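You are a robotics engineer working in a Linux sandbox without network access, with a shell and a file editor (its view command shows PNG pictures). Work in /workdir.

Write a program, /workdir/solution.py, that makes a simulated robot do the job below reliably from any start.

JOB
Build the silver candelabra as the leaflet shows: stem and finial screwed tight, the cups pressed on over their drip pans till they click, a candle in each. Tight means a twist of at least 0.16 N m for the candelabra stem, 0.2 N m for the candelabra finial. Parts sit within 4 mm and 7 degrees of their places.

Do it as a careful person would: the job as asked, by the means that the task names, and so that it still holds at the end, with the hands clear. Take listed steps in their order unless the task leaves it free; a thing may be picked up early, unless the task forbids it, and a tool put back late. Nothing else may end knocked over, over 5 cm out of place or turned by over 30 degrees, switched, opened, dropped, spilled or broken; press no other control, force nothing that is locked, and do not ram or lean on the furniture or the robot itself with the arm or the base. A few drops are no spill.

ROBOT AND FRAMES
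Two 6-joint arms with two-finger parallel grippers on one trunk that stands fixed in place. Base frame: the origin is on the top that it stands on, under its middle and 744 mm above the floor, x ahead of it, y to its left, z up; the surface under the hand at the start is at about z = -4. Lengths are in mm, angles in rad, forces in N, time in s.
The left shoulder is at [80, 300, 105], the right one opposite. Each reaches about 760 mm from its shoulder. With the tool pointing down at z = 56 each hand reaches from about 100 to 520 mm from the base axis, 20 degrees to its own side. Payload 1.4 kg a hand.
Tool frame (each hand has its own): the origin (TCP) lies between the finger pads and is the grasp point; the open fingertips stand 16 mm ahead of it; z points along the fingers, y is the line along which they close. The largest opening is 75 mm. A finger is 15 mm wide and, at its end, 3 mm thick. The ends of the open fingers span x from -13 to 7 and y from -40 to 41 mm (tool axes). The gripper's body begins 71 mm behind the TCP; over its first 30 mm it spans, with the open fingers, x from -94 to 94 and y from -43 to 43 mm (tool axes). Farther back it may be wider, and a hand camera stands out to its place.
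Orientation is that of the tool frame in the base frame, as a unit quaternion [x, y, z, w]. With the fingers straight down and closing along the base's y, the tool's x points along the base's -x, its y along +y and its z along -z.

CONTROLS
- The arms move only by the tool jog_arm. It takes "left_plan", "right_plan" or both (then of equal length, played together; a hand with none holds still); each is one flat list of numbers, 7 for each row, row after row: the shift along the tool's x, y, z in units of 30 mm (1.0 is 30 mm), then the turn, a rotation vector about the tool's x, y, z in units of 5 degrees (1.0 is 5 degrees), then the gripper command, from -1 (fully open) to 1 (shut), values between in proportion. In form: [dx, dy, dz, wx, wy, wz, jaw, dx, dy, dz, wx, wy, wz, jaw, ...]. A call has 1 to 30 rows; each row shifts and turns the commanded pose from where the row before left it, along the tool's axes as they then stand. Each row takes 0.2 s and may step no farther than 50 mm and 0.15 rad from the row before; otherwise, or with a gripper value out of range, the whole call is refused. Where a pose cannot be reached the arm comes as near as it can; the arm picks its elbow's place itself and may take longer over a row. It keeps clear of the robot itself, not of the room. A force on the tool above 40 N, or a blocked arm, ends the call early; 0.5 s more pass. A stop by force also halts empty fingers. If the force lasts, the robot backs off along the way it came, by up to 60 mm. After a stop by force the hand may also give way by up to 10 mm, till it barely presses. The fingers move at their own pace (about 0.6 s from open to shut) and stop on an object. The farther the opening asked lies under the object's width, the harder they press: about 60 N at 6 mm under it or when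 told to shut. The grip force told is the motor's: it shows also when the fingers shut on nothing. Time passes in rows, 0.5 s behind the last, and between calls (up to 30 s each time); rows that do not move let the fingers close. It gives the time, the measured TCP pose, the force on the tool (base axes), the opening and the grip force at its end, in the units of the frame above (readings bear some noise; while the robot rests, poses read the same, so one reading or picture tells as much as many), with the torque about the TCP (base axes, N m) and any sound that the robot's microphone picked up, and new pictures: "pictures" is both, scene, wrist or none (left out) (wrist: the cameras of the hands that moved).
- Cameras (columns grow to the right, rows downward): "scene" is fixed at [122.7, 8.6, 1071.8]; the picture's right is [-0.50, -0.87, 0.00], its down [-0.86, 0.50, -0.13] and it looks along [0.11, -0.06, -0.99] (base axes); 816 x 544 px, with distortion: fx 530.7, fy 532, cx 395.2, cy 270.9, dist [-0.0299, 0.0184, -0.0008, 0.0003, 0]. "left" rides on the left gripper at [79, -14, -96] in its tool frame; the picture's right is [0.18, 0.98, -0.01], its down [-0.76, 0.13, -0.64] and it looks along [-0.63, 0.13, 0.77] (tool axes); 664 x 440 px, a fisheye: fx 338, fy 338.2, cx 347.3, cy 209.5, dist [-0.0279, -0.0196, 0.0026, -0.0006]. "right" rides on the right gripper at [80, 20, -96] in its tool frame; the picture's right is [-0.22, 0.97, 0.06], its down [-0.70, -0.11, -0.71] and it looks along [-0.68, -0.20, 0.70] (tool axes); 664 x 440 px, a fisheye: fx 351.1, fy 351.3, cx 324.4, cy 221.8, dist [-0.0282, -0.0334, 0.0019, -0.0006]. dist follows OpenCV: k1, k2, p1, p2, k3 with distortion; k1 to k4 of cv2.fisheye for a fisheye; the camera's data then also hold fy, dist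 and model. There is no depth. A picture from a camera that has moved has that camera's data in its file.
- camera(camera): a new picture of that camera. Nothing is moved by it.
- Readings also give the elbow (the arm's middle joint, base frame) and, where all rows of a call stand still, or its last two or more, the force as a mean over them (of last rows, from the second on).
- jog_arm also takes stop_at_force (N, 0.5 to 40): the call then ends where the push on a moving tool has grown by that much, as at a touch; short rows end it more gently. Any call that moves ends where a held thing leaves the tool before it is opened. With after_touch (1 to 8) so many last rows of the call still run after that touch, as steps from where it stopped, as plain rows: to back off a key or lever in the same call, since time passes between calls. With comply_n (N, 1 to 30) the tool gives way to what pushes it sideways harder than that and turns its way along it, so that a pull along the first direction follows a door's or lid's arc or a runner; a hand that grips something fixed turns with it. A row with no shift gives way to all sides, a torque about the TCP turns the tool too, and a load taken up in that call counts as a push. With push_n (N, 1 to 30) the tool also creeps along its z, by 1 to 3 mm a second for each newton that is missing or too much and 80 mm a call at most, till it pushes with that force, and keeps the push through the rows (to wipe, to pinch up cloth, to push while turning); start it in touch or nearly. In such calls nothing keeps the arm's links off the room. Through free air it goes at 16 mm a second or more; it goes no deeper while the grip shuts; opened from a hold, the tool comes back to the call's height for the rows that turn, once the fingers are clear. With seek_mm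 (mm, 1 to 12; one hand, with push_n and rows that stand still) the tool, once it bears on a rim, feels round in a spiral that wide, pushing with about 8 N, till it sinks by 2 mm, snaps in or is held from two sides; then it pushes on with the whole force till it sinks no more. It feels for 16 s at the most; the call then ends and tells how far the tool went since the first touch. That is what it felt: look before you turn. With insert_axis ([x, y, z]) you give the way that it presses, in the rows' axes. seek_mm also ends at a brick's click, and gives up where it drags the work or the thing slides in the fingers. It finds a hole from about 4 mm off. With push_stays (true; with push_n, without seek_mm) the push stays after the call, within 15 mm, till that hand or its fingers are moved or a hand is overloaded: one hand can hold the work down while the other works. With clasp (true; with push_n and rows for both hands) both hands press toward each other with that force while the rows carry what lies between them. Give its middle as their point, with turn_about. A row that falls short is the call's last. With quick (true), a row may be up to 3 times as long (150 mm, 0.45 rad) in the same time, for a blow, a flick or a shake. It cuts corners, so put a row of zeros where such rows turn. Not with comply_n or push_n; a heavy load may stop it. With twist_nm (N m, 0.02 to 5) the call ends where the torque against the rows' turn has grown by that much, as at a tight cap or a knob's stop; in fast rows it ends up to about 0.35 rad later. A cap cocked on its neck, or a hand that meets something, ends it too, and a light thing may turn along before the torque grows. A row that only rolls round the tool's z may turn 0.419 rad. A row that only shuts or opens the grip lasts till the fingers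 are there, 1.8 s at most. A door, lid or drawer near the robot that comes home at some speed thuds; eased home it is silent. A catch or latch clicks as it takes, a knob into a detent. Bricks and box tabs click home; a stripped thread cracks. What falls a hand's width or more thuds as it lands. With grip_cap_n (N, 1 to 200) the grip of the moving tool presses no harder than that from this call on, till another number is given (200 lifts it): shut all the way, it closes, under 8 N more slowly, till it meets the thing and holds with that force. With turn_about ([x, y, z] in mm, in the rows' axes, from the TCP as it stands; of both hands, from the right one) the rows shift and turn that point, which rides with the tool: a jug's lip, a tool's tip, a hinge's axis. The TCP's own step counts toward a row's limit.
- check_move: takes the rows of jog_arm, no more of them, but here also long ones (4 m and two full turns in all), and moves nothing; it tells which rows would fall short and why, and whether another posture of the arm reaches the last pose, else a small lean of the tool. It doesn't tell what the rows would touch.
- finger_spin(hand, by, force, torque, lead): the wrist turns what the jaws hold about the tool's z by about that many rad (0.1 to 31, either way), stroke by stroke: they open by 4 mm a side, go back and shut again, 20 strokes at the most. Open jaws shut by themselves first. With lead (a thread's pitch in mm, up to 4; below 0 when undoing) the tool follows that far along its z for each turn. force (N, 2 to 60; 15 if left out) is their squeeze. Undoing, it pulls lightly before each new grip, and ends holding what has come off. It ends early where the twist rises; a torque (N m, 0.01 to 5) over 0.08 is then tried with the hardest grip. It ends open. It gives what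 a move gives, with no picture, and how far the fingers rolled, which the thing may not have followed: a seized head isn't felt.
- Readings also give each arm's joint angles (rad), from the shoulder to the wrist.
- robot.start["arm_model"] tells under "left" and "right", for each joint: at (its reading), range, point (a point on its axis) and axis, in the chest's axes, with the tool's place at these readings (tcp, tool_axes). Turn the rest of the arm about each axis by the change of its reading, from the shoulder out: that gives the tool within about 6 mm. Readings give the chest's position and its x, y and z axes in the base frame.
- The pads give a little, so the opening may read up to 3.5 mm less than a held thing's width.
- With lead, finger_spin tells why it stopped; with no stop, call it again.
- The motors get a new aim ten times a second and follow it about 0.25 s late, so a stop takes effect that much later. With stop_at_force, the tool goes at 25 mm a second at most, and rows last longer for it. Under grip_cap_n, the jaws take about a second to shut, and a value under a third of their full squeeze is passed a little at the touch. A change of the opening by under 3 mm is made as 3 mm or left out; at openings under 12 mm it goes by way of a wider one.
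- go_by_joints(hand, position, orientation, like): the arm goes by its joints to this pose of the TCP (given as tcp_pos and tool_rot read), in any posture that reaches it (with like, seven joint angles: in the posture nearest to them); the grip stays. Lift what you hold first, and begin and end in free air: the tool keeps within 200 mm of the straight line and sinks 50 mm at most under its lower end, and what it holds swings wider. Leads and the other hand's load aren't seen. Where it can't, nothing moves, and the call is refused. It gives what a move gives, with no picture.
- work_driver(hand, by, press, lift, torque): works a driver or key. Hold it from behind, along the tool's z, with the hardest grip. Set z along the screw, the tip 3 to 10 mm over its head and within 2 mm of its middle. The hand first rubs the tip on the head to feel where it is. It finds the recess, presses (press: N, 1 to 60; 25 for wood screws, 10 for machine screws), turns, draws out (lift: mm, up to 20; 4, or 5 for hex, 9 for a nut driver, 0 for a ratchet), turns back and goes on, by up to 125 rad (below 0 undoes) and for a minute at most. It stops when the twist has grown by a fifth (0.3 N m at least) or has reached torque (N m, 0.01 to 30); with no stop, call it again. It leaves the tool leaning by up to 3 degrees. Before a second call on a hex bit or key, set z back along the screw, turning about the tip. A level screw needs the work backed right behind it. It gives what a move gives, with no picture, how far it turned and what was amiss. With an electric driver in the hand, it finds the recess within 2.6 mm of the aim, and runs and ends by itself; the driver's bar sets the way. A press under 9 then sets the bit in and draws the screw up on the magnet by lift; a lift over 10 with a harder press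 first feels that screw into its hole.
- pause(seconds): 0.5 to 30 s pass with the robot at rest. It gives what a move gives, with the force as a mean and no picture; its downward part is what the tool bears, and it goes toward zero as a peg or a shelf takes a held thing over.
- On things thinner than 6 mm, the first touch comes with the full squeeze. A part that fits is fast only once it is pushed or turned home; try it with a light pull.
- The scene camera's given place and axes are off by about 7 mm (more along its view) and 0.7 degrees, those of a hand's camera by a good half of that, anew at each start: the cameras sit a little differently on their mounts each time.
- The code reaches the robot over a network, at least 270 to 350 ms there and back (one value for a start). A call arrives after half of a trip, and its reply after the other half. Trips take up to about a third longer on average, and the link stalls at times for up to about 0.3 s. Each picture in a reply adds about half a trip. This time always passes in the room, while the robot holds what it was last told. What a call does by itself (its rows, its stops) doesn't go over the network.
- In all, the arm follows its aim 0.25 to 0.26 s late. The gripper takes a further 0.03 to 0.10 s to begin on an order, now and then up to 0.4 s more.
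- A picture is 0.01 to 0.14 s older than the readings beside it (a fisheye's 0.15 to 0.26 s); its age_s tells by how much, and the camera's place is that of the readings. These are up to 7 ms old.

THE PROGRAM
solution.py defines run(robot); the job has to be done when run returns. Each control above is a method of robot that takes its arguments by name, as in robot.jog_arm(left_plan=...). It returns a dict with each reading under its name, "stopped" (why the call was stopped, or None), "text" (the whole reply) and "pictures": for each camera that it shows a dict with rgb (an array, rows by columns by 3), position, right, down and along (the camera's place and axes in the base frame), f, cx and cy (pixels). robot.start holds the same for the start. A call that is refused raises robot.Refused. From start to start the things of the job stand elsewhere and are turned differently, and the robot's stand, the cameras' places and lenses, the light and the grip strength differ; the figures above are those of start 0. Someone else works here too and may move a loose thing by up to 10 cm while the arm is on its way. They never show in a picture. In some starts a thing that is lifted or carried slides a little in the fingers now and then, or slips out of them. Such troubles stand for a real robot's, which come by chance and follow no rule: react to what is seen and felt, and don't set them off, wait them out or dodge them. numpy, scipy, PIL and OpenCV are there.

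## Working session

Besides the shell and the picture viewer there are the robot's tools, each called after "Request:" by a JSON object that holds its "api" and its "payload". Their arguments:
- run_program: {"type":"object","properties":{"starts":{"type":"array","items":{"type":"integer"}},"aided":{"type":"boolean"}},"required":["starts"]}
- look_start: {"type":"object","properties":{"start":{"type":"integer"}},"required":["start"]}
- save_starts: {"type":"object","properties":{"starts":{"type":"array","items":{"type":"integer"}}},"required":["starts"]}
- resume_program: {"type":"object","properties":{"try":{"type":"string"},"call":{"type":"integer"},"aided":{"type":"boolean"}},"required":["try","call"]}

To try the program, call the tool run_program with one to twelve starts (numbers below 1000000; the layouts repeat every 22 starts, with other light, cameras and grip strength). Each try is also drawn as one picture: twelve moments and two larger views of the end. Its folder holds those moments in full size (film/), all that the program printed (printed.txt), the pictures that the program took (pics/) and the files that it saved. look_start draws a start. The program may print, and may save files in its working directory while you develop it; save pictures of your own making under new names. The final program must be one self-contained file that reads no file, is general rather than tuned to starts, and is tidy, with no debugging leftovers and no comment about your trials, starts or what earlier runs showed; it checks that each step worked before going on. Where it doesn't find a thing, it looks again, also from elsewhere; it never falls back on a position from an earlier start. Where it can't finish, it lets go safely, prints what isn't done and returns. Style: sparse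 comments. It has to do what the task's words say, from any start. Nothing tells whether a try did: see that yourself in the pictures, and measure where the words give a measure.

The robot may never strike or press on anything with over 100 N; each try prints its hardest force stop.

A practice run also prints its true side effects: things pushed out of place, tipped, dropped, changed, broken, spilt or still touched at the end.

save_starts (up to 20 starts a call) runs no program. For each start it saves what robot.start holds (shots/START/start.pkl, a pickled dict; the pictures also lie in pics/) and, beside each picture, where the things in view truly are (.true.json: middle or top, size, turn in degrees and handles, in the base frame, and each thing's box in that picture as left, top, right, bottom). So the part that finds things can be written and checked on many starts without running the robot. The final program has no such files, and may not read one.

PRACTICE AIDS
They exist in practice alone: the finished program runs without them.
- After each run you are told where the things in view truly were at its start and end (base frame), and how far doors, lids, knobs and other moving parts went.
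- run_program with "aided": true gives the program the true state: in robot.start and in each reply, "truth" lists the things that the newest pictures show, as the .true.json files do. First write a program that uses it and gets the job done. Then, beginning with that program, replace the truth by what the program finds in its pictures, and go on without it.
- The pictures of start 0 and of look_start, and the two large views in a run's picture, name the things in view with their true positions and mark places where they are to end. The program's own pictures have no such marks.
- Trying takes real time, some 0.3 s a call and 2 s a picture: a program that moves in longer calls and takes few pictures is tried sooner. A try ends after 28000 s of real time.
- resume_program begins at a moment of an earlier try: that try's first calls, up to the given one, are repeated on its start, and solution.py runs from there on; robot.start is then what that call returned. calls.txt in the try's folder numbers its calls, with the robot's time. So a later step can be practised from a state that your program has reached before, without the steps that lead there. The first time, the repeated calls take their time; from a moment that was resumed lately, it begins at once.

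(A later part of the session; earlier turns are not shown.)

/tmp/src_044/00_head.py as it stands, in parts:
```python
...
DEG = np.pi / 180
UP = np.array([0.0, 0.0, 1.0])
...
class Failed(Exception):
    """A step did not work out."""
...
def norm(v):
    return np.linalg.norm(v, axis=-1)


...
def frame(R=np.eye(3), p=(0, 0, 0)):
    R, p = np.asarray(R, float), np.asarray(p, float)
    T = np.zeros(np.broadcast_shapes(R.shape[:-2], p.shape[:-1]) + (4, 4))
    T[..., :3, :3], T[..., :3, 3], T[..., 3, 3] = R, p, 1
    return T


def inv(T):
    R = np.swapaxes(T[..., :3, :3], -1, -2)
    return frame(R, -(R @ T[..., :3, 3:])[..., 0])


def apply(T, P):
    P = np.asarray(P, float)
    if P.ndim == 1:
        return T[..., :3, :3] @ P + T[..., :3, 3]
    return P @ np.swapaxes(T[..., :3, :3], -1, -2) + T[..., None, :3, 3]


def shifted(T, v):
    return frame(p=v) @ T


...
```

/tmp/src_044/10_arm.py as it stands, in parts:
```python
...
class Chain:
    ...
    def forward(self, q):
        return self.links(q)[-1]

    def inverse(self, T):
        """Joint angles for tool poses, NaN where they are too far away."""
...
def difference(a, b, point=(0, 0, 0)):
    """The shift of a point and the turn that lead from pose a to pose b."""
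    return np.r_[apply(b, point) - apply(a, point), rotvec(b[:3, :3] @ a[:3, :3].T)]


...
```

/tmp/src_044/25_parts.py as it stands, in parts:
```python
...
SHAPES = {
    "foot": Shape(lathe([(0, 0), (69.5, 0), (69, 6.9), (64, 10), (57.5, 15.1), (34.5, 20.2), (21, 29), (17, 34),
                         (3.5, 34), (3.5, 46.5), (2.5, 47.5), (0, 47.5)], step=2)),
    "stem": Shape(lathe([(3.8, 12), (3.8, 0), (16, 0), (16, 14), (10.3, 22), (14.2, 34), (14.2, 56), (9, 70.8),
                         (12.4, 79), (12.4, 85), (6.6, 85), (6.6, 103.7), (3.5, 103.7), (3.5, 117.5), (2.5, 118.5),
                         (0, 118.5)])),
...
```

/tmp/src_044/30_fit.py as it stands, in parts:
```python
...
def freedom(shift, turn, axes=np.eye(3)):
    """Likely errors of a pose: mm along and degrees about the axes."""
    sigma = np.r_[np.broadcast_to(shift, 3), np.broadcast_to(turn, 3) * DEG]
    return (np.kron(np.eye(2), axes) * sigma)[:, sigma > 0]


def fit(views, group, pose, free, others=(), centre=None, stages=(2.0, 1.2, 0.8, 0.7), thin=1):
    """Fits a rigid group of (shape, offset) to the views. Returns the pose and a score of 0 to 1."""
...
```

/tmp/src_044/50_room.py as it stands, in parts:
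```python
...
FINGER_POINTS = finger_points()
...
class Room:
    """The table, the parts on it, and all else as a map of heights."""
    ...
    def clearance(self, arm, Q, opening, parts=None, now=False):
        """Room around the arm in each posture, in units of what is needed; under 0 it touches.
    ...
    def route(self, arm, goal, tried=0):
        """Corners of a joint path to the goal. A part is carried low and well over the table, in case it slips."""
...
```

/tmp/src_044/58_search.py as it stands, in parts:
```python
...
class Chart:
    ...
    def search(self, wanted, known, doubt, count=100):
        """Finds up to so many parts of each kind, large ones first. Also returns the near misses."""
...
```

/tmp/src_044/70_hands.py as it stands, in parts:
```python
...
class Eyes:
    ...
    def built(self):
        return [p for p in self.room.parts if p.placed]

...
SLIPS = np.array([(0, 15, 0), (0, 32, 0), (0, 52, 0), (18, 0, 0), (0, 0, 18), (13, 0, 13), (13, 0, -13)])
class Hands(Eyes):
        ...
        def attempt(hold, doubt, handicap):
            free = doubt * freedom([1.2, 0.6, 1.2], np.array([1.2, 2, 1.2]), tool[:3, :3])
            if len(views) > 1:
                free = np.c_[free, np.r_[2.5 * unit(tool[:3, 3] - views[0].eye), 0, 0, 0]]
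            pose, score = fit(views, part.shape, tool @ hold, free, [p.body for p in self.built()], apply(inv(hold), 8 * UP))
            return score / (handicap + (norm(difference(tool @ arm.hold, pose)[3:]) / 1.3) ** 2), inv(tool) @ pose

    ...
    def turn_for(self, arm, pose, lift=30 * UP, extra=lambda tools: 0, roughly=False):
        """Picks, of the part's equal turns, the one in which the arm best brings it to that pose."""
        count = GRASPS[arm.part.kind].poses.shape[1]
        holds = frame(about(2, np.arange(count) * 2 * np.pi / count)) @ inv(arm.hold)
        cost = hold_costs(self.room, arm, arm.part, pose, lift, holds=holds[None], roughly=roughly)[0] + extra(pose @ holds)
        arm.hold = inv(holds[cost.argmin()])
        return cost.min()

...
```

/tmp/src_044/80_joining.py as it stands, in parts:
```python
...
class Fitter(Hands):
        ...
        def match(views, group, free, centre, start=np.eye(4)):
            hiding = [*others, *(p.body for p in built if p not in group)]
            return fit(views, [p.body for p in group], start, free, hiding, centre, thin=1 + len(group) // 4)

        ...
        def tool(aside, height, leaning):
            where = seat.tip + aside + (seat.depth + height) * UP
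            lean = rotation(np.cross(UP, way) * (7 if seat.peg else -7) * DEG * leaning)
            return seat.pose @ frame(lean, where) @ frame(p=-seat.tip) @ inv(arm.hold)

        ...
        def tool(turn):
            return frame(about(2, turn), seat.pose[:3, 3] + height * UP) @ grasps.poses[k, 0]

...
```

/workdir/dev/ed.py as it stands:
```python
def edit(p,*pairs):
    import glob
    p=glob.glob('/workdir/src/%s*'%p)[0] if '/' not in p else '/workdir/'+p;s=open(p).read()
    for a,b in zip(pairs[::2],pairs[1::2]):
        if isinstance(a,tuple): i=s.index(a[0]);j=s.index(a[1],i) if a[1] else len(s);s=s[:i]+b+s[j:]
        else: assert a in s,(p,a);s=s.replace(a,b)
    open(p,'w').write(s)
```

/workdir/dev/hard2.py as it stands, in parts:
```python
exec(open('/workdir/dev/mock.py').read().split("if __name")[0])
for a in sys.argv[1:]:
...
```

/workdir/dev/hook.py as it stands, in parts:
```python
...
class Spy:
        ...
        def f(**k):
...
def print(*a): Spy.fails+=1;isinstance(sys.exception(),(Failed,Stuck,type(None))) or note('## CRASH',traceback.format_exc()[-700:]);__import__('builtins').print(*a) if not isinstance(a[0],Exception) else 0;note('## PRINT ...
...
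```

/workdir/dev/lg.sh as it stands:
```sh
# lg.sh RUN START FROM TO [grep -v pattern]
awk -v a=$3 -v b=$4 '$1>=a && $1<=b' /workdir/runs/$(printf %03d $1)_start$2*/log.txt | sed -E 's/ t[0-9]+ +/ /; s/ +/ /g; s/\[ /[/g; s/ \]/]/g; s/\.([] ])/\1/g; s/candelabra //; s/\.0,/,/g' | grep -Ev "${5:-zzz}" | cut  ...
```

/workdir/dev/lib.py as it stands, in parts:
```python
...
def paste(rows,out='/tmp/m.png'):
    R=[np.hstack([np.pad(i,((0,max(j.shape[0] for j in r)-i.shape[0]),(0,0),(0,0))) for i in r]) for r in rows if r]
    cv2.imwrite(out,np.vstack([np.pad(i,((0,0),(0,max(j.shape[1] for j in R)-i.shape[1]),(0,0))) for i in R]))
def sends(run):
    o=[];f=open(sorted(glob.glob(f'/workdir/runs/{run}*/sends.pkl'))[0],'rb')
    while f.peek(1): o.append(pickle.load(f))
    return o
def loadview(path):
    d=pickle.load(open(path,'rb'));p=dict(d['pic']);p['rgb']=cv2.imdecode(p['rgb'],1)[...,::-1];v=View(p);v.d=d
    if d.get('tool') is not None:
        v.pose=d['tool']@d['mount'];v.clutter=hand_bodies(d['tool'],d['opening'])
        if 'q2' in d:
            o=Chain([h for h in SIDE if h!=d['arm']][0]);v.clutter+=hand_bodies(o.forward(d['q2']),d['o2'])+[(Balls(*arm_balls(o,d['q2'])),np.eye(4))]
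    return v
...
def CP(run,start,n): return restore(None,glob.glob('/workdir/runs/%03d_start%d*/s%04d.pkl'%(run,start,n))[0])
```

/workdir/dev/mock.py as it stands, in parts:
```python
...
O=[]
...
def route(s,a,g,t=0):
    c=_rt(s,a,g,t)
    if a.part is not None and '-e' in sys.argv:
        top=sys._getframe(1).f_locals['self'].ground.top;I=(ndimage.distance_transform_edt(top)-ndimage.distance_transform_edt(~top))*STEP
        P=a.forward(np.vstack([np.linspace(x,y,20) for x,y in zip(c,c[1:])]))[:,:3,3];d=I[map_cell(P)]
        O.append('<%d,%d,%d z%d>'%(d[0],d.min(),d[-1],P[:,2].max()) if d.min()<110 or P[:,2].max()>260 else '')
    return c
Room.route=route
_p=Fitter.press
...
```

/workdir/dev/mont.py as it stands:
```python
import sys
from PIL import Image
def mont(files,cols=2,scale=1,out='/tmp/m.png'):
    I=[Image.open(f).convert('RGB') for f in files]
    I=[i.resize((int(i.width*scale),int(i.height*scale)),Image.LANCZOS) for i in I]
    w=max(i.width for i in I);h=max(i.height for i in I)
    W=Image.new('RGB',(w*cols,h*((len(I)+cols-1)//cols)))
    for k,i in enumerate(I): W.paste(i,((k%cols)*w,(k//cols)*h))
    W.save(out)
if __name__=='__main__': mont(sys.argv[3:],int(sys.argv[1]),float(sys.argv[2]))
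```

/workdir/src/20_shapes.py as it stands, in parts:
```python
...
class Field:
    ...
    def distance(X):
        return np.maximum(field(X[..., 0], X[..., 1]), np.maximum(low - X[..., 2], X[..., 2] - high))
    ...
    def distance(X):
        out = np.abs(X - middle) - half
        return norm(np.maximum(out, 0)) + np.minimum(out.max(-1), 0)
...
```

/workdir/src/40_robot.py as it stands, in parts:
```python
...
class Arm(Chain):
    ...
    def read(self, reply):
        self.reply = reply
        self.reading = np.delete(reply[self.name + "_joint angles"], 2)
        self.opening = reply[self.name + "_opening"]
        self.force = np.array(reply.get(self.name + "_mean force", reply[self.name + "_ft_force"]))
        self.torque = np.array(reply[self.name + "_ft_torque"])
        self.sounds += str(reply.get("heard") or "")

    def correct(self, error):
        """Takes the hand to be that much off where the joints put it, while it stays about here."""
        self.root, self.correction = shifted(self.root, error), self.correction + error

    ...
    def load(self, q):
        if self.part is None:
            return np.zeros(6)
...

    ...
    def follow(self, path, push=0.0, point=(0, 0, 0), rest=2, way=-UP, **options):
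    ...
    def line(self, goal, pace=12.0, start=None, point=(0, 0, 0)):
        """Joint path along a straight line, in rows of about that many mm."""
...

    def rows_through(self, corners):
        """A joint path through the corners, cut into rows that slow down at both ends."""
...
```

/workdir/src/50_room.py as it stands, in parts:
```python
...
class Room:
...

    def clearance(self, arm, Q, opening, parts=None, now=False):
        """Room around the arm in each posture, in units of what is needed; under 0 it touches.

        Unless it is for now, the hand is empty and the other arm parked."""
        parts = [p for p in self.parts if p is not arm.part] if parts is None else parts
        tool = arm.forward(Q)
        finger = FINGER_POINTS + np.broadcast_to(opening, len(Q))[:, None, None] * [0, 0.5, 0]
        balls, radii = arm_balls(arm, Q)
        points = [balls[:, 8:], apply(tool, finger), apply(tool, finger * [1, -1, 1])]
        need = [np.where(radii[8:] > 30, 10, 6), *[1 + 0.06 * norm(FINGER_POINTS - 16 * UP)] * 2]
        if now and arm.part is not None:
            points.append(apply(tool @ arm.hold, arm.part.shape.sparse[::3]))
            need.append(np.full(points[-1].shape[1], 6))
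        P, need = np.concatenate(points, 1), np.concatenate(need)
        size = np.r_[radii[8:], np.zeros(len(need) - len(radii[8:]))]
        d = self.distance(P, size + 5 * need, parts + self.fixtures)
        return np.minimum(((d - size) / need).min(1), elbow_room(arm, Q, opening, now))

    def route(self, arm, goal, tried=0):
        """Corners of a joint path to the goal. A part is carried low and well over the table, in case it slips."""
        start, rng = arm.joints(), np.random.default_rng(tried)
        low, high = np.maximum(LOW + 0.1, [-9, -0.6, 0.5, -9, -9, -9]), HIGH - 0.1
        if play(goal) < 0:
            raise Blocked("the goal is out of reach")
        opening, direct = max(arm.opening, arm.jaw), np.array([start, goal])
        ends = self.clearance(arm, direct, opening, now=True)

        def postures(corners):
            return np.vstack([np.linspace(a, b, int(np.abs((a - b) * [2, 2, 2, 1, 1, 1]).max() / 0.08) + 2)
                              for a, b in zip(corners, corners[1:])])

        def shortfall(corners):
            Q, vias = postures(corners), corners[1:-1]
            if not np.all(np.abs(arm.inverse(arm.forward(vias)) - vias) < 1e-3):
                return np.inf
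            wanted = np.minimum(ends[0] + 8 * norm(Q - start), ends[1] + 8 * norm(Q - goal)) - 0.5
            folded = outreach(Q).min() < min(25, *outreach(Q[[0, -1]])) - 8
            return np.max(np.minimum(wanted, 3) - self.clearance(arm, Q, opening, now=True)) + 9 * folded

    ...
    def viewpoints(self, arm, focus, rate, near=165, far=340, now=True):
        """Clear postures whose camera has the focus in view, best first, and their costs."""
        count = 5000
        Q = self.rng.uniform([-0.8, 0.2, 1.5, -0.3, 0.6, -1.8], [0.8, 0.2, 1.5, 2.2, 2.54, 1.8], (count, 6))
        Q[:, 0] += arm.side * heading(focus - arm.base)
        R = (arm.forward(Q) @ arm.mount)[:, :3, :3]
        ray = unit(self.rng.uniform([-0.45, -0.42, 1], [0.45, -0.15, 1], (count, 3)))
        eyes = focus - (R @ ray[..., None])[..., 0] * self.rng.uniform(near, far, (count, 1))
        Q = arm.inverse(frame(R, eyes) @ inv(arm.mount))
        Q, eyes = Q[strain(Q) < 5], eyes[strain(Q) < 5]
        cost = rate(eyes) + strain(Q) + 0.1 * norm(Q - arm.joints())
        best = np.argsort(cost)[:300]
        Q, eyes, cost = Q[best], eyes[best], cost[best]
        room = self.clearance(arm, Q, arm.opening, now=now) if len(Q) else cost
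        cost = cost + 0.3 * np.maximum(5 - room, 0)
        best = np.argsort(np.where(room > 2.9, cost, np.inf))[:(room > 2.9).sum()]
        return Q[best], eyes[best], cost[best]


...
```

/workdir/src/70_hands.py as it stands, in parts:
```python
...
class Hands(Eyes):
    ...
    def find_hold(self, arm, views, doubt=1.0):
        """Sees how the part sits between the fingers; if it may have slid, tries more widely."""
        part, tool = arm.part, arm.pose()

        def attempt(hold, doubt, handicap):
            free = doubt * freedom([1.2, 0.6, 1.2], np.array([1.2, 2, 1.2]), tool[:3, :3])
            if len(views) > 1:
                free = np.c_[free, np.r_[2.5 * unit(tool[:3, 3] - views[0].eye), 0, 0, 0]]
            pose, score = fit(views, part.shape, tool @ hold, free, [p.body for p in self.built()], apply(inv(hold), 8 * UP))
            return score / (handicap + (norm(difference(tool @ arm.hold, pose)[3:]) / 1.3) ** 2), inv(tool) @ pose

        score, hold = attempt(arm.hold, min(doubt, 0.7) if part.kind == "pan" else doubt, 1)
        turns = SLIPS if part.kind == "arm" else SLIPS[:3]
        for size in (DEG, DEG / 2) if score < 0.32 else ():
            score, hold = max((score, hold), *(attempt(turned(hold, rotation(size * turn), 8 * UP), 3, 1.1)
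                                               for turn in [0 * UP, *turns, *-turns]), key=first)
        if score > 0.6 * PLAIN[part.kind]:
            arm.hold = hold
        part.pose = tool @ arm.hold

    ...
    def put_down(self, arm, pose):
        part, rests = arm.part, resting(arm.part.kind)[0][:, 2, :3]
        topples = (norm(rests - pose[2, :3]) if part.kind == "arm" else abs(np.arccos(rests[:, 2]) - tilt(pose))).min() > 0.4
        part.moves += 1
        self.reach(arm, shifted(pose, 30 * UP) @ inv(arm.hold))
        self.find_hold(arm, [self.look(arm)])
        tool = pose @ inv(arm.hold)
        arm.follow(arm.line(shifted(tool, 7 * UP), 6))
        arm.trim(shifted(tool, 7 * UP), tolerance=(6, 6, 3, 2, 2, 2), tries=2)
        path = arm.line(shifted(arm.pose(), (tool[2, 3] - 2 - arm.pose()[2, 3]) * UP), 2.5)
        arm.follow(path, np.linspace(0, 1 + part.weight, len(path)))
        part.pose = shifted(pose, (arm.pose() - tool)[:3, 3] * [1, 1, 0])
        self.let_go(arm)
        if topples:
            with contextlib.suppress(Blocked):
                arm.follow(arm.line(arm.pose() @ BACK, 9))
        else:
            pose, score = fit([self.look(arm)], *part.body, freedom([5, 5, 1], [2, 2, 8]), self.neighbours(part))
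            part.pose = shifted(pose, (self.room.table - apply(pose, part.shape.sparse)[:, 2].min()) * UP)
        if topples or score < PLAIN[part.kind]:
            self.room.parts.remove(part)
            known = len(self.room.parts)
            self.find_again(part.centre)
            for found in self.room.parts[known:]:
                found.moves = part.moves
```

```bash
cd /workdir && sh dev/lg.sh 44 305 1150 1290 "match|shows|slid|sink| start|landed" | head -60; echo; sh dev/lg.sh 44 301 965 994 "shows" | head -40
```

```text
1156 upright [0.8 0.8 12.2] tilt [-0.3 -0.5 0.3] F [0.9 0.5 5.3]
1161 hold rl candle 0.58 [0.5 0 1.1] [1 1.4 -0.4]
1161 T red candle [344, -304, 220.0] yaw 8.0 tilt 2 d [-3.9 -0.2 -23]
1161 seen [0.4 0.1 13.1] tilt [-0.7 -1.2 -0.2] F [0.1 -0.2 6.4]
1167 hold rl candle 0.53 [1.2 0.2 -0.7] [-0.5 1.2 0.3]
1167 T red candle [344, -305, 219.0] yaw 8.0 tilt 3 d [-4.4 -0.5 -22.1]
1167 seen [-0 0.6 11.2] tilt [-0.7 0.3 0.8] F [-0.1 0.1 8.8]
1172 hold rl candle 0.56 [-0.8 -0.8 1.3] [-0.1 0 0.6]
1172 T red candle [342, -303, 222.0] yaw 9.0 tilt 4 d [-5 2.4 -19.9]
1177 hold rl candle 0.56 [-0.9 -0.1 0.2] [-0.6 0 -0.3]
1177 T red candle [339, -303, 230.0] yaw 6.0 tilt 7 d [-1.1 2 -20]
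1182 upright [1 -2.9 7.7] tilt [0.2 -0.5 0.9] F [-0.8 -0.6 1.3]
1187 hold rl candle 0.56 [0.7 1 -2] [0.3 1.7 -1.6]
1187 T red candle [346, -304, 220.0] yaw 7.0 tilt 3 d [-2.3 -0.2 -22.2]
1187 seen [1 0.1 12.3] tilt [-0.9 -1.7 0.7] F [-0.1 0 6.9]
1193 hold rl candle 0.53 [2.5 0.6 -3.3] [-0.7 4.5 1.3]
1193 T red candle [348, -305, 219.0] yaw 6.0 tilt 5 d [-1.7 -1.1 -20.6]
1193 seen [-1.5 -1 9.9] tilt [-3.8 1.3 0.5] F [-0.2 0.1 8.1]
1197 hold rl candle 0.58 [-4 -1.5 4.6] [0.5 0.7 -1]
1197 T red candle [348, -307, 229.0] yaw 7.0 tilt 9 d [-2.6 4.3 -21.1]
1207 upright [-0.1 -1.3 8.2] tilt [0.8 -0.2 0] F [-0.4 0.7 7.1]
1219 hold rl candle 0.62 [-2.2 -0.6 3] [-0 4.7 0.2]
1219 T red candle [350, -304, 220.0] yaw 9.0 tilt 5 d [-7.5 7.4 -22.4]
1219 seen [6.9 3.3 12.9] tilt [-2.5 0.7 -1.7] F [-0.6 -0.4 5.6]
1224 hold rl candle 0.37 [-0.2 -0.3 2.6] [0.5 -0.2 0.1]
1224 T red candle [347, -303, 225.0] yaw 8.0 tilt 7 d [-11.1 9.7 -21]
1224 ## PRINT the candle does not go in build install carry insert
1224 # recover
1230 hold r candle 0.52 [-1.3 0.1 -4.1] [-0.1 13.8 0.6]
1234 !! {'stopped': 'stopped in row 12 (right hand): the force on the tool passed its limit at 40 N (the readings are from after t
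1234 ## PRINT the right arm stopped: stopped in row 12 (right hand): the force on the tool passed its limit at 40 N (the readings 
1234 # recover
1239 hold r candle 0.59 [0.3 0 1.1] [0.8 2.9 0.2]
1245 put_down r candle 0.27 [6.9 7.9 -2.8] [3.5 -3 -0.3]
1259 peek [208.8 -111.4 9.9] [1248, 1254, 1259]
1259 search can[186 -141]1.6 |
1270 peek [346.9 -199.3 150.7] [1262, 1267, 1270]
1270 refit rll host17 0.10 [0.3 -14.2 -0.1] [0 0 7.3]
1283 peek [346 -207.7 18.1] [1273, 1278, 1283]
1283 search foo[359 -204]1.4 |
1283 refit rlllrl host17 0.25 [2.2 -14.5 0.3] [0 0 8.3]
1283 # carry candle [226 -585 55] r 10 1.0 0.7 seat [453 -178 179] lean 61
1288 take_hold r candle 0.80 [0.3 -7.8 -1.8] [-0.2 1.3 -0.8]

966 hold l arm 0.30 [-0.4 -0.2 0.9] [0.1 1.6 1.5]
969 hold r arm 0.30 [-0.6 1.8 -0.7] [1 2.4 0.2]
972 take_hold r arm 0.29 [1.5 -0 -2.8] [-0.9 -1 -0.5]
981 hold r arm 0.28 [0.3 -0.2 2.4] [17.8 4.9 6.7]
981 # passed 9.2
981 T arm [277, -250, 84.0] yaw 157.0 tilt 102 d [-7.5 1.6 -1.7]
981 insert
987 match r host7 0.05 [2.6 -1.2 -0.6] [0 0.1 -0.4]
987 match l host7 0.05 [-1 -5 -0.9] [0 -0 0.9]
987 match rl host7 0.04 [0.1 0.1 0.4] [0 0.2 0.9]
987 match r host3 0.06 [2.4 -1 -0.7] [0 -0 -0]
987 match l host3 0.04 [-0.8 -0.3 -1.4] [0 0.1 -0]
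987 ## PRINT the hub is gone build install carry insert gauge
987 # recover
993 hold r arm 0.39 [0.9 -0.1 -2.8] [10.5 -2.2 0.9]
```

```bash
cd /workdir && export OMP_NUM_THREADS=1; sh dev/lg.sh 44 305 1040 1150 "match|shows|slid|sink| start|landed|upright" | head -50; ls runs/044_start305/f1[01]*candle.jpg | tr '\n' ' ' | sed 's/runs.044_start305.//g'
```

```text
1042 hold rl candle 0.67 [1.1 -0.2 0.9] [-0.9 0.4 1.2]
1042 T red candle [339, -103, 221.0] yaw 47.0 tilt 2 d [-7.8 4 -6.5]
1042 seen [-0.1 0.8 -1.5] tilt [0.5 -1.3 -1.9] F [1.8 1.5 4]
1047 T red candle [340, -102, 222.0] yaw 47.0 tilt 3 d [-7.1 3.6 -7]
1047 check_seat rl candle 0.65 [-0.4 0.5 -1.5] [0.3 -1.4 1.3]
1047 # seated candle [0 0 0] 0.0 False
1047 # carry candle [306 -592 54] r 4 0.1 0.4 seat [345 -302 179] lean 40
1052 take_hold r candle 0.59 [1.8 -2.6 0.1] [2 -2.9 0.6]
1057 hold r candle 0.47 [3.5 0.7 -1.7] [-0.9 -2 0.2]
1057 picked 19.8
1057 T red candle [302, -591, 63.0] yaw 24.0 tilt 1 d [-0.2 0.6 -23.6]
1057 insert
1063 hold rl candle 0.50 [-2.2 -0.6 2.2] [-0.6 6.3 0.4]
1063 T red candle [344, -305, 244.0] yaw 7.0 tilt 8 d [-7.7 3.5 -21.4]
1068 hold rl candle 0.39 [1.8 0.1 -2.3] [0.9 9.2 -0.6]
1068 T red candle [343, -305, 239.0] yaw 9.0 tilt 10 d [-7.4 4 -20.9]
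1087 hold rl candle 0.48 [-1.4 0.1 1.5] [0.1 0.1 -0.4]
1087 T red candle [343, -301, 228.0] yaw 10.0 tilt 8 d [-10.1 3.8 -20.5]
1100 hold rl candle 0.54 [0.8 1.4 0.3] [0.1 0.3 0.7]
1100 T red candle [339, -303, 220.0] yaw 9.0 tilt 2 d [-6.2 1 -21.6]
1100 seen [-0.4 -0.2 11.8] tilt [0.3 0.1 -0.3] F [1.3 -0.8 8.1]
1105 hold rl candle 0.57 [-1 0.1 0.3] [0.2 0.5 0.2]
1105 T red candle [339, -304, 219.0] yaw 8.0 tilt 2 d [-6 -0 -23.6]
1105 seen [-0.2 -0.4 12.8] tilt [0.4 -0.2 -0.4] F [0.8 -1.1 9.3]
1110 hold rl candle 0.50 [-1 -0.6 0.5] [0.1 -0.7 0.6]
1110 T red candle [338, -302, 222.0] yaw 8.0 tilt 2 d [-6 2.7 -22.3]
1115 hold rl candle 0.56 [-2.1 -0.4 1.7] [0.3 0.5 -0.1]
1115 T red candle [334, -299, 228.0] yaw 8.0 tilt 5 d [-4.7 0.9 -24]
1133 hold rl candle 0.56 [1.4 0.4 -2.1] [-0.2 0.9 -0.1]
1133 T red candle [343, -303, 220.0] yaw 7.0 tilt 2 d [-5.1 1.2 -24.2]
1133 seen [0.2 0.8 14.4] tilt [-0.2 -0.4 -2.2] F [-0.1 0.2 7.1]
1139 hold rl candle 0.55 [1.2 0.6 -0.8] [0.1 5.8 -0.3]
1139 T red candle [347, -304, 220.0] yaw 8.0 tilt 5 d [-4.8 0.2 -22.6]
1139 seen [0.3 1.4 12.9] tilt [-3.7 -0.6 0.5] F [-0.5 -0.4 8.5]
1145 hold rl candle 0.49 [-0.6 -0.3 0.4] [-0.3 -1.3 0.6]
1145 T red candle [346, -300, 227.0] yaw 9.0 tilt 4 d [-5.3 1.4 -20.6]
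f1021_take_hold_candle.jpg f1025_hold_candle.jpg f1030_hold_candle.jpg f1031_hold_candle.jpg f1034_hold_candle.jpg f1035_hold_candle.jpg f1041_hold_candle.jpg f1042_hold_candle.jpg f1046_check_seat_candle.jpg f1047_check_seat_candle.jpg f1052_take_hold_candle.jpg f1057_hold_candle.jpg f1062_hold_candle.jpg f1063_hold_candle.jpg f1067_hold_candle.jpg f1068_hold_candle.jpg f1086_hold_candle.jpg f1087_hold_candle.jpg f1099_hold_candle.jpg f1100_hold_candle.jpg f1104_hold_candle.jpg f1105_hold_candle.jpg f1109_hold_candle.jpg f1110_hold_candle.jpg f1114_hold_candle.jpg f1115_hold_candle.jpg f1132_hold_candle.jpg f1133_hold_candle.jpg f1138_hold_candle.jpg f1139_hold_candle.jpg f1144_hold_candle.jpg f1145_hold_candle.jpg f1160_hold_candle.jpg f1161_hold_candle.jpg f1166_hold_candle.jpg f1167_hold_candle.jpg f1171_hold_candle.jpg f1172_hold_candle.jpg f1176_hold_candle.jpg f1177_hold_candle.jpg f1186_hold_candle.jpg f1187_hold_candle.jpg f1192_hold_candle.jpg f1193_hold_candle.jpg f1196_hold_candle.jpg f1197_hold_candle.jpg 
```

```bash
cd /workdir && export OMP_NUM_THREADS=1; cat > /tmp/c1.py <<'E'
exec(open('/workdir/dev/lib.py').read())
import re
def test(d,ns):
    vs=[loadview(f'{d}/v{n:04d}.pkl') for n in ns];v=vs[0];tool,hold=v.d['tool'],v.d['hold'];o=[]
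    if v.d['held']!='candle': return
    for s in (0,-8,-16,-24,8):
        h=hold@frame(p=s*UP);free=2*freedom([1.2,.6,1.2],np.array([1.2,2,1.2]),tool[:3,:3])
        pose,score=fit(vs,SHAPES['candle'],tool@h,free,[(SHAPES[k],p) for k,p,pl in v.d['parts'] if pl],apply(inv(h),8*UP))
        o.append('%.2f(%.0f)'%(score,(inv(tool@hold)@pose)[2,3]))
    print(d[-3:],ns,*o)
for d in ['runs/044_start305','runs/044_start297','runs/044_start302']:
    ns=[int(re.search(r'f(\d+)_',f)[1]) for f in sorted(glob.glob(d+'/f????_hold_candle.jpg'))]
    for n in ns[:22 if '305' in d else 14]: test(d,[n])
E
python3 /tmp/c1.py; python3 dev/mont.py 4 1 runs/044_start305/f1025_hold_candle.jpg runs/044_start305/f1057_hold_candle.jpg runs/044_start305/f1062_hold_candle.jpg runs/044_start305/f1063_hold_candle.jpg
```

```text
305 [1025] 0.64(0) 0.65(0) 0.38(-20) 0.39(-22) 0.64(-0)
305 [1030] 0.74(0) 0.74(0) 0.50(-13) 0.51(-24) 0.74(0)
305 [1034] 0.68(-2) 0.61(-8) 0.60(-13) 0.59(-21) 0.52(4)
305 [1041] 0.72(-1) 0.48(-8) 0.47(-16) 0.46(-25) 0.49(9)
305 [1057] 0.47(-1) 0.54(-8) 0.66(-18) 0.67(-18) 0.45(8)
305 [1062] 0.54(-1) 0.58(-9) 0.75(-18) 0.68(-24) 0.52(4)
305 [1067] 0.60(0) 0.59(-8) 0.79(-17) 0.78(-17) 0.56(6)
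305 [1086] 0.57(-4) 0.65(-7) 0.77(-16) 0.77(-16) 0.59(9)
305 [1099] 0.71(4) 0.67(-7) 0.75(-16) 0.60(-24) 0.71(4)
305 [1104] 0.65(2) 0.73(-15) 0.71(-15) 0.72(-15) 0.60(7)
305 [1109] 0.63(-5) 0.62(-5) 0.70(-16) 0.58(-26) 0.62(6)
305 [1114] 0.60(-0) 0.77(-16) 0.77(-16) 0.76(-16) 0.61(3)
297 [1053] 0.76(0) 0.77(0) 0.46(-17) 0.45(-18) 0.76(0)
297 [1058] 0.75(-0) 0.74(-0) 0.47(-21) 0.48(-25) 0.75(-0)
297 [1062] 0.71(-2) 0.72(-2) 0.62(-15) 0.60(-20) 0.56(6)
297 [1070] 0.72(-1) 0.71(-1) 0.45(-16) 0.46(-24) 0.55(6)
297 [1086] 0.70(-0) 0.70(-0) 0.42(-19) 0.43(-20) 0.69(0)
297 [1091] 0.72(-0) 0.70(-0) 0.44(-18) 0.50(-22) 0.71(-0)
297 [1094] 0.71(-2) 0.70(-2) 0.65(-14) 0.63(-21) 0.61(3)
297 [1101] 0.70(-1) 0.50(-7) 0.45(-15) 0.47(-21) 0.64(10)
302 [1055] 0.75(0) 0.74(0) 0.50(-18) 0.49(-21) 0.74(0)
302 [1060] 0.79(0) 0.79(-0) 0.44(-19) 0.54(-22) 0.78(0)
302 [1063] 0.73(-2) 0.73(-1) 0.57(-21) 0.59(-22) 0.46(9)
302 [1071] 0.74(-1) 0.52(-7) 0.47(-14) 0.50(-20) 0.55(8)
302 [1086] 0.48(-1) 0.45(-7) 0.30(-15) 0.31(-26) 0.39(2)
302 [1092] 0.75(-0) 0.75(0) 0.46(-16) 0.47(-27) 0.77(-0)
302 [1097] 0.72(-2) 0.72(-2) 0.61(-16) 0.61(-25) 0.47(10)
302 [1105] 0.71(-1) 0.47(-8) 0.48(-11) 0.44(-20) 0.69(-0)
```

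View /tmp/m.png

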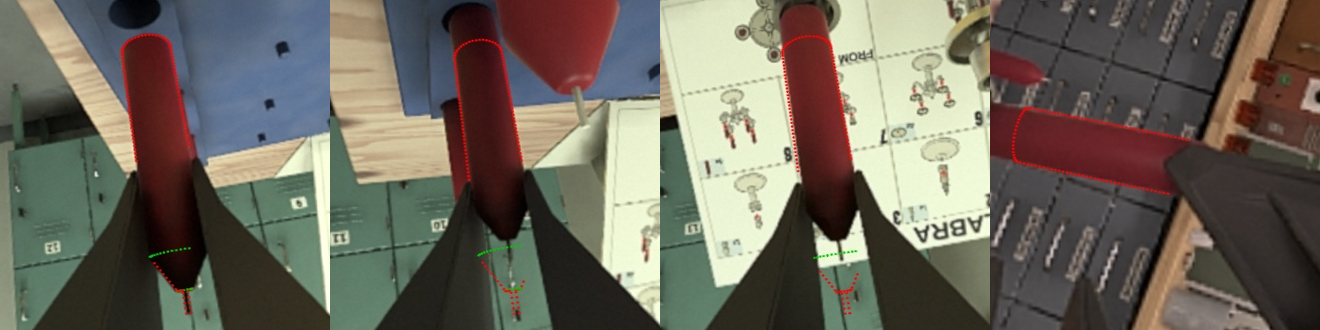

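```bash
cd /workdir && export OMP_NUM_THREADS=1; cat > /tmp/c2.py <<'E'
import re,glob,numpy as np
np.set_printoptions(precision=1,suppress=True)
for d in sorted(glob.glob('runs/04[024]_start*')):
    L=open(d+'/log.txt').read().split('\n');D={}
    for a,b in zip(L,L[1:]):
        m=re.match(r'(\d+) t\d+ +T (\w+ \w+) .* d \[(.*)\]',b)
        if m and (' hold ' in a or 'picked' in a or 'passed' in a): D.setdefault(m[2],[]).append((int(m[1]),np.array(m[3].split(),float),a))
    for k,v in D.items():
        if 'arm' in k: continue
        z=np.array([x[1][2] for x in v]);allz=np.median([x[1][2] for kk,vv in D.items() if 'pan' in kk for x in vv] or [0])
        ref=np.median(z) if len(z)>10 else allz
        bad=[(n,round(dd[2]-ref)) for n,dd,a in v if abs(dd[2]-ref)>5.5 and np.abs(dd).max()<40]
        if bad: print(d[5:],k,bad[:6])
E
python3 /tmp/c2.py; echo; grep -hE " hold " runs/04[24]_start*/log.txt | python3 -c "
import sys,re,numpy as np
D={}
for l in sys.stdin:
    m=re.search(r'hold (\w+) (\w+) ([\d.]+) \[(.*?)\] \[(.*?)\]',l)
    if m: D.setdefault(m[2],[]).append((float(m[3]),np.linalg.norm(np.array(m[4].split(),float)),np.linalg.norm(np.array(m[5].split(),float))))
for k,v in D.items():
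    v=np.array(v);print(k,len(v),'score',np.percentile(v[:,0],[0,3,20,50]).round(2),'shift>5',(v[:,1]>5).sum(),np.sort(v[:,1])[-5:].round(),'turn>12',(v[:,2]>12).sum(),np.sort(v[:,2])[-5:].round())
"
```

```text
040_start165 candle cup [(908, 16)]
040_start166 red candle [(1121, -9), (1127, -10), (1132, -8), (1147, -10), (1155, -12), (1160, -9)]
040_start174 candelabra stem [(119, -6)]
040_start174 candelabra hub [(353, -6)]
042_start169 red candle [(1104, 6), (1118, 7), (1173, 10), (1190, 6), (1206, -9), (1212, -9)]
042_start178 drip pan [(731, 6)]
042_start186 drip pan [(757, 7), (768, 6)]
044_start300 red candle [(1123, 8)]
044_start305 red candle [(1025, 14), (1031, 14), (1035, 14), (1042, 14), (1293, 13), (1299, 14)]
044_start306 candelabra hub [(351, -6)]

stem 112 score [0.23 0.25 0.32 0.35] shift>5 0 [2. 3. 3. 3. 3.] turn>12 0 [2. 2. 2. 2. 3.]
hub 92 score [0.3  0.32 0.35 0.39] shift>5 1 [3. 3. 3. 5. 7.] turn>12 0 [2. 2. 2. 2. 2.]
finial 112 score [0.25 0.27 0.31 0.34] shift>5 3 [4. 4. 6. 7. 8.] turn>12 0 [ 5.  5.  6. 10. 11.]
arm 500 score [0.15 0.26 0.3  0.34] shift>5 26 [11. 11. 13. 14. 18.] turn>12 24 [25. 27. 28. 31. 38.]
pan 345 score [0.   0.32 0.38 0.42] shift>5 11 [6. 6. 6. 6. 7.] turn>12 0 [ 8.  8.  9. 10. 12.]
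cup 471 score [0.02 0.27 0.32 0.36] shift>5 20 [ 8.  8. 11. 12. 13.] turn>12 6 [15. 16. 18. 39. 40.]
candle 356 score [0.29 0.41 0.51 0.57] shift>5 21 [ 7.  9.  9. 15. 18.] turn>12 4 [10. 14. 19. 27. 27.]
```

```bash
cd /workdir && export OMP_NUM_THREADS=1; python3 - <<'E'
exec(open('/workdir/dev/ed.py').read())
edit('70','''        turns = SLIPS if part.kind == "arm" else SLIPS[:3]
''','''        if part.kind == "candle":
            score, hold = max((score, hold), *(attempt(hold @ frame(p=slide * UP), 2, 1.05) for slide in (-24, -16, -8, 9)), key=first)
        turns = SLIPS if part.kind == "arm" else SLIPS[:3]
''',
'''        tool = pose @ inv(arm.hold)
        arm.follow(arm.line(shifted(tool, 7 * UP), 6))
''','''        tool = pose @ inv(arm.hold)
        path = np.array(arm.line(shifted(tool, 7 * UP), 6))
        if norm(difference(arm.pose(), tool)[3:]) > 0.12 and self.room.clearance(arm, path, arm.opening).min() < 0:
            raise Failed(f"the {part.kind} has slid in the fingers")
        arm.follow(path)
''')
E
sh dev/lg.sh 44 301 900 966 "shows|match|slid|sink|landed| start|upright" | tail -22; python3 - <<'E'
exec(open('/workdir/dev/lib.py').read())
for f in sorted(glob.glob('runs/044_start301/v09[3-9]*.pkl')):
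    d=pickle.load(open(f,'rb'));print(f[-8:-4],d['arm'][0],d['tool'][:3,3].round(),[(t['centre'],t['yaw']) for t in d['truth'] if 'hub' in t['name']],[(t['centre'],t['yaw']) for t in d['truth'] if 'foot' in t['name']])
E
```

```text
924 take_hold r arm 0.33 [-1.2 1.5 0.5] [-1.5 -1.7 0.3]
930 hold r arm 0.34 [-5.3 -0.2 1.8] [-3.5 -1.7 -3.6]
930 picked 9.2
930 T arm [98, -74, 42.0] yaw -48.0 tilt 81 d [-8 1.8 -0.8]
930 insert
936 hold rl arm 0.30 [0.3 -0 -0.8] [0.6 -0.9 0.4]
936 T arm [361, -228, 183.0] yaw -180.0 tilt 1 d [-8.2 3.2 -3.3]
939 hold rl arm 0.25 [0.4 0.1 -0.1] [-0.5 0.3 -0.1]
939 T arm [368, -227, 167.0] yaw -179.0 tilt 6 d [-7.9 2.6 -2.8]
947 hold rl arm 0.32 [-0.6 0.1 1.3] [-0.6 0.1 -0.4]
947 T arm [367, -228, 143.0] yaw -178.0 tilt 1 d [-8.9 2.9 -3.2]
947 seen [-0.6 -0.2 0.8] tilt [-0.5 1.2 0.5] F [0.1 0.6 2.6]
952 T arm [366, -228, 142.0] yaw -178.0 tilt 2 d [-10 2.5 -4.2]
952 check_seat rl arm 0.27 [0.2 0.6 0.6] [1.1 -1.6 -0.1]
952 # seated arm [-0.8 0 0] 2.2 False
952 # carry arm [242 158 16] l 1029 1.2 7.0 seat [437 -250 136] lean 127
958 take_hold l arm 0.27 [-6.7 -1.4 -1.2] [0 -1.2 3.2]
963 hold l arm 0.35 [0.6 -1.7 -0.8] [27.8 12.1 5.5]
963 picked 9.6
963 T arm [203, 152, 35.0] yaw -175.0 tilt 113 d [-13 2.6 -5.5]
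963 # meeting 6.9 (np.int64(71), np.int64(0)) [261.7 -224.9 101.5]
966 hold l arm 0.30 [-0.4 -0.2 0.9] [0.1 1.6 1.5]
0930 r [133. -89.  52.] [([427.0, -225.0, 122.0], 92.0)] [([428.0, -225.0, 16.0], 141.0)]
0935 r [ 340. -240.  176.] [([427.0, -225.0, 122.0], 92.0)] [([428.0, -225.0, 16.0], 141.0)]
0936 l [ 400. -199.  221.] [([427.0, -225.0, 122.0], 92.0)] [([428.0, -225.0, 16.0], 141.0)]
0938 r [ 349. -241.  160.] [([427.0, -225.0, 122.0], 92.0)] [([428.0, -225.0, 16.0], 141.0)]
0939 l [ 402. -198.  221.] [([427.0, -225.0, 122.0], 92.0)] [([428.0, -225.0, 16.0], 141.0)]
0946 r [ 348. -242.  134.] [([427.0, -225.0, 122.0], 92.0)] [([428.0, -225.0, 16.0], 141.0)]
0947 l [ 402. -199.  221.] [([427.0, -225.0, 122.0], 92.0)] [([428.0, -225.0, 16.0], 141.0)]
0951 r [ 334. -281.  152.] [([427.0, -225.0, 122.0], 92.0)] [([428.0, -225.0, 16.0], 141.0)]
0952 l [ 402. -199.  221.] [([427.0, -225.0, 122.0], 92.0)] [([428.0, -225.0, 16.0], 141.0)]
0958 l [189. 131.  70.] [([427.0, -225.0, 122.0], 92.0)] [([428.0, -225.0, 16.0], 141.0)]
0963 l [191. 138.  65.] [([427.0, -225.0, 122.0], 92.0)] [([428.0, -225.0, 16.0], 141.0)]
0966 l [ 257. -225.   98.] [([427.0, -225.0, 122.0], 92.0)] [([428.0, -225.0, 16.0], 141.0)]
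0969 r [ 255. -289.  110.] [([427.0, -225.0, 122.0], 92.0)] [([428.0, -225.0, 16.0], 141.0)]
0972 r [ 254. -291.  112.] [([427.0, -225.0, 122.0], 92.0)] [([428.0, -225.0, 16.0], 141.0)]
0981 r [ 288. -259.   84.] [([427.0, -225.0, 122.0], 92.0)] [([428.0, -225.0, 16.0], 141.0)]
0986 r [ 437. -294.  190.] [([409.0, -251.0, 132.0], 114.0)] [([404.0, -234.0, 27.0], 163.0)]
0987 l [ 376. -169.  203.] [([409.0, -251.0, 132.0], 114.0)] [([405.0, -234.0, 27.0], 163.0)]
0993 r [ 299. -102.   74.] [([410.0, -227.0, 123.0], 107.0)] [([410.0, -227.0, 16.0], 156.0)]
```

```bash
cd /workdir && export OMP_NUM_THREADS=1; cat > /tmp/r1.py <<'E'
exec(open('/workdir/dev/lib.py').read())
B,pend=CP(44,301,981);R=B.room;A=B.arms[1];seat=[x for x in pend if isinstance(x,Seat)][0]
for s in sends('044_start301'):
    if 980<=s['n']<=988: print(s['n'],s['h'][0],s['by'],s['rows'],'F',s['F'],'lag',(s['aim']-s['read'])/DEG)
A.correct(-A.correction)
print(B.turn_for(A,seat.pose,seat.lift,functools.partial(B.awkwardness,A,seat)))
q=A.inverse(shifted(seat.pose,seat.lift)@inv(A.hold));c=R.route(A,q);print(c)
Q=np.array(A.rows_through(c));Q=np.vstack([np.linspace(a,b,3)[:-1] for a,b in zip(Q,Q[1:])])
for q in Q:
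    T=A.forward(q);P=apply(T@A.hold,A.part.shape.sparse)
    print(T[:3,3].round(),'%.1f'%R.clearance(A,q[None],A.opening,now=True)[0],'built %.1f'%R.clearance(A,q[None],A.opening,B.built())[0],'part %.0f'%R.distance(P,60,B.built()).min(),end=' | ')
ims=[np.ascontiguousarray(loadview('runs/044_start301/v%04d.pkl'%n).rgb[...,::-1]) for n in (981,986,987)]
paste([[cv2.resize(i,None,fx=.8,fy=.8) for i in ims]])
E
python3 /tmp/r1.py
```

```text
980 l park 0 F [ 0.44 -0.58 -2.08] lag [-0.33 -0.56 -1.02  0.81 -0.51 -0.41]
981 r g 0 F [-0.75 -0.7   0.45] lag [-0.    0.09  0.56 -0.14 -0.08  0.37]
982 r move 26 F [-2.6  1.4 -3.2] lag [ 0.17  0.71 -1.36  0.76  0.28 -1.55]
984 l move 23 F [-3.6  9.9  2.6] lag [ 1.6   3.14 -1.6  -2.09 -7.32  1.  ]
986 r g 0 F [-2.73  1.39 -3.05] lag [ 0.17  0.54 -1.13  0.36 -0.52 -0.17]
987 l g 0 F [-3.65 11.54  2.68] lag [ 1.2   2.85 -1.14 -1.57 -6.81  0.37]
988 l move 22 F [ 2.  -0.4  1.8] lag [-0.67 -0.68  0.53  1.5  -0.8  -1.21]
0.0
[[-0.59 -0.36  2.8   0.26  0.56  1.15]
 [-0.63 -0.46  2.35  0.51  0.72 -0.19]
 [-0.18  0.05  1.63  1.03  0.86 -1.4 ]]
[ 291. -261.   83.] 3.3 built 4.7 part 53 | [ 292. -264.   85.] 3.7 built 5.4 part 51 | [ 294. -267.   87.] 3.9 built 6.2 part 48 | [ 296. -269.   89.] 4.5 built 6.9 part 46 | [ 297. -272.   91.] 5.6 built 8.7 part 43 | [ 299. -275.   93.] 7.0 built 9.0 part 42 | [ 301. -278.   96.] 6.8 built 8.7 part 40 | [ 302. -281.   98.] 6.6 built 8.4 part 39 | [ 304. -285.  100.] 6.5 built 8.1 part 38 | [ 306. -288.  102.] 6.4 built 7.9 part 38 | [ 307. -291.  105.] 6.5 built 7.6 part 38 | [ 309. -295.  107.] 6.6 built 7.4 part 39 | [ 310. -298.  110.] 6.8 built 7.2 part 40 | [ 312. -302.  112.] 7.0 built 7.1 part 42 | [ 314. -306.  115.] 6.9 built 6.9 part 44 | [ 315. -310.  118.] 6.7 built 6.7 part 46 | [ 317.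 -313.  121.] 6.5 built 6.5 part 49 | [ 318. -317.  124.] 6.4 built 6.4 part 51 | [ 320. -321.  128.] 6.4 built 6.4 part 55 | [ 322. -325.  131.] 6.5 built 6.5 part 58 | [ 323. -329.  135.] 6.6 built 6.6 part 62 | [ 325. -334.  138.] 6.8 built 6.8 part 66 | [ 326. -338.  142.] 7.1 built 7.1 part 70 | [ 327. -342.  146.] 7.4 built 7.4 part 74 | [ 329. -346.  151.] 7.9 built 7.9 part 78 | [ 331. -348.  154.] 8.4 built 8.4 part 78 | [ 334. -351.  158.] 9.1 built 9.1 part 79 | [ 338. -350.  160.] 10.0 built 10.0 part 78 | [ 342. -349.  162.] 10.9 built 10.9 part 76 | [ 346. -348.  164.] 11.9 built 11.9 part 75 | [ 351. -347.  166.] 12.2 built 12.9 part 73 | [ 355. -346.  168.] 11.9 built 14.0 part 71 | [ 360. -344.  170.] 11.5 built 15.1 part 69 | [ 365. -342.  172.] 11.1 built 16.2 part 66 | [ 370. -340.  174.] 10.7 built 17.3 part 63 | [ 374. -338.  175.] 10.3 built 18.4 part 60 | [ 379. -336.  177.] 9.9 built 19.5 part 57 | [ 384. -334.  179.] 9.5 built 20.6 part 53 | [ 389. -331.  181.] 9.0 built 21.6 part 47 | [ 394. -328.  182.] 8.4 built 22.7 part 41 | [ 399. -325.  184.] 6.0 built 22.9 part 35 | [ 404. -321.  185.] 4.9 built 22.9 part 29 | [ 409. -318.  187.] 4.3 built 22.9 part 23 | [ 414. -314.  188.] 3.7 built 22.9 part 21 | [ 418. -309.  189.] 3.4 built 22.1 part 21 | [ 423. -305.  190.] 3.5 built 21.6 part 21 | [ 428. -300.  192.] 3.0 built 21.2 part 18 | [ 431. -297.  192.] 2.5 built 21.2 part 15 | [ 433. -294.  193.] 2.0 built 20.9 part 12 | [ 434. -293.  193.] 1.8 built 20.5 part 11 | 
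```

View /tmp/m.png

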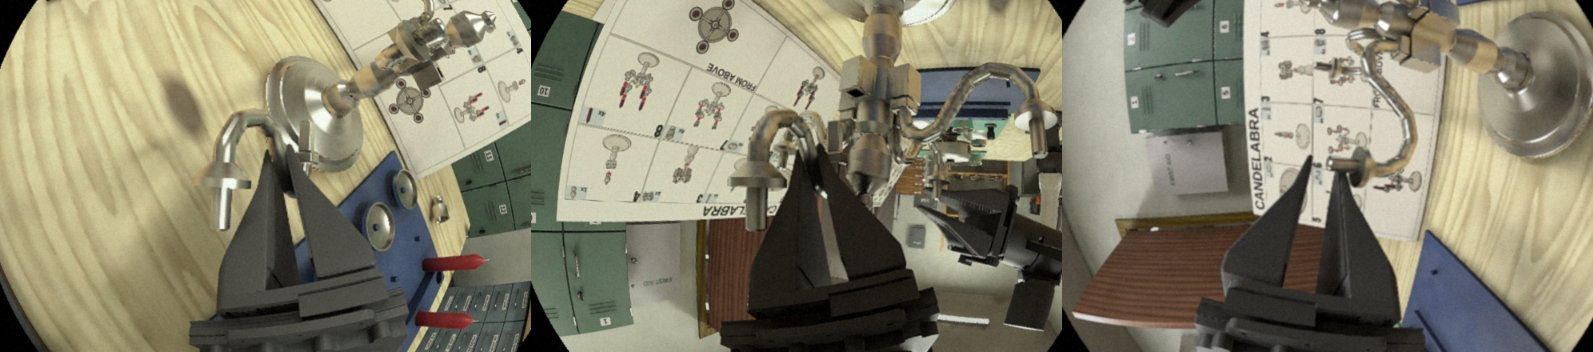

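```bash
cd /workdir && export OMP_NUM_THREADS=1; python3 - <<'E'
s=open('/workdir/dev/mock.py').read()
s=s.replace("    return c\nRoom.route","""    if '-t' in sys.argv:
        Q=np.vstack([np.linspace(x,y,120) for x,y in zip(c,c[1:])]);f=FINGER_POINTS+[0,max(a.opening,a.jaw)/2,0];P=apply(a.forward(Q),np.vstack([f,f*[1,-1,1]]))
        d=s.distance(P,30,[p for p in s.parts if p is not a.part]+s.fixtures).min(1);w=sys._getframe(2).f_code.co_name
        if d.min()<14 and (d.min()<min(d[0],d[-1])-2 or w in('watch','peek') and d[-1]<14): O.append('<%s %d,%d,%d>'%(w[:4],d[0],d.min(),d[-1]))
    return c
Room.route""")
open('/workdir/dev/mock.py','w').write(s)
E
(timeout 280 python3 dev/mock.py -t 4 > /tmp/m0.txt 2>&1 &  timeout 280 python3 dev/mock.py -t 13 > /tmp/m7.txt 2>&1; wait); cat /tmp/m0.txt /tmp/m7.txt
python3 - <<'E'
exec(open('/workdir/dev/ed.py').read())
edit('50','''    def clearance(self, arm, Q, opening, parts=None, now=False):
        """Room around the arm in each posture, in units of what is needed; under 0 it touches.

        Unless it is for now, the hand is empty and the other arm parked."""''','''    def clearance(self, arm, Q, opening, parts=None, now=False, swift=False):
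        """Room around the arm in each posture, in units of what is needed; under 0 it touches.

        Unless it is for now, the hand is empty and the other arm parked. Swift moves need more room at the fingers."""''',
'''*[1 + 0.06 * norm(FINGER_POINTS - 16 * UP)] * 2]''','''*[np.maximum(1 + 0.06 * norm(FINGER_POINTS - 16 * UP), 7 * swift)] * 2]''',
'''self.clearance(arm, direct, opening, now=True)''','''self.clearance(arm, direct, opening, now=True, swift=True)''',
'''self.clearance(arm, Q, opening, now=True))''','''self.clearance(arm, Q, opening, now=True, swift=True))''',
'''self.clearance(arm, Q, arm.opening, now=now)''','''self.clearance(arm, Q, arm.opening, now=now, swift=True)''')
E
(timeout 280 python3 dev/mock.py -t 4 > /tmp/m0.txt 2>&1 &  timeout 280 python3 dev/mock.py -t 13 > /tmp/m7.txt 2>&1; wait); cat /tmp/m0.txt /tmp/m7.txt
```

```text
4 cpu146 t1179 stR <watc 141,11,11> r170 <reac 24,7,17> huR <reac 29,12,19> fiR_ fiL <park 28,7,223> r135 arL arL[1,4] arL_ arR arL[1,9] M11 H <reac 223,-4,9> paR <reac 32,8,30> paR <reac 30,5,20> paR paR cuR p60 cuR p67 cuR_ <reac 27,9,28> cuL <reac 138,8,26> p54 cuR_ <park 26,8,138> cuR p51 caR <reac 26,13,23> caR <reac 21,13,21> caR <reac 21,10,21> caR <reac 21,12,27>
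13 cpu120 t1223 cuR_ stR_ stR r170 huR fiR_ fiR r135 arR <reac 22,8,34> arL[3,7] M7 H arR[2,6] M6 H <park 31,2,224> arR[1,4] <park 23,3,96> <reac 312,12,25> paR paR paR paR cuR <reac 29,7,33> p55 cuR p62 cuR p59 cuL_ <park 26,11,224> cuR p51 caR <reac 26,9,17> caR <reac 21,13,21> caR <reac 21,8,21> caR <reac 21,2,21>
4 cpu146 t1196 stR r170 huR fiR_ fiL r135 arL arL[1,4] arL_ arR arL[1,9] M11 H <reac 223,-4,9> paR paR paR paR cuR p60 cuR p67 cuR_ cuL p54 cuR_ cuR p51 caR caR caR caR
13 cpu124 t1236 cuR_ stR_ stR r170 huR fiR_ fiR r135 arR arL[3,7] M7 H arR[2,6] M6 H arR[1,4] paR paR paR paR cuR p55 cuR p62 cuR p59 cuL_ cuR p51 caR caR caR caR
```

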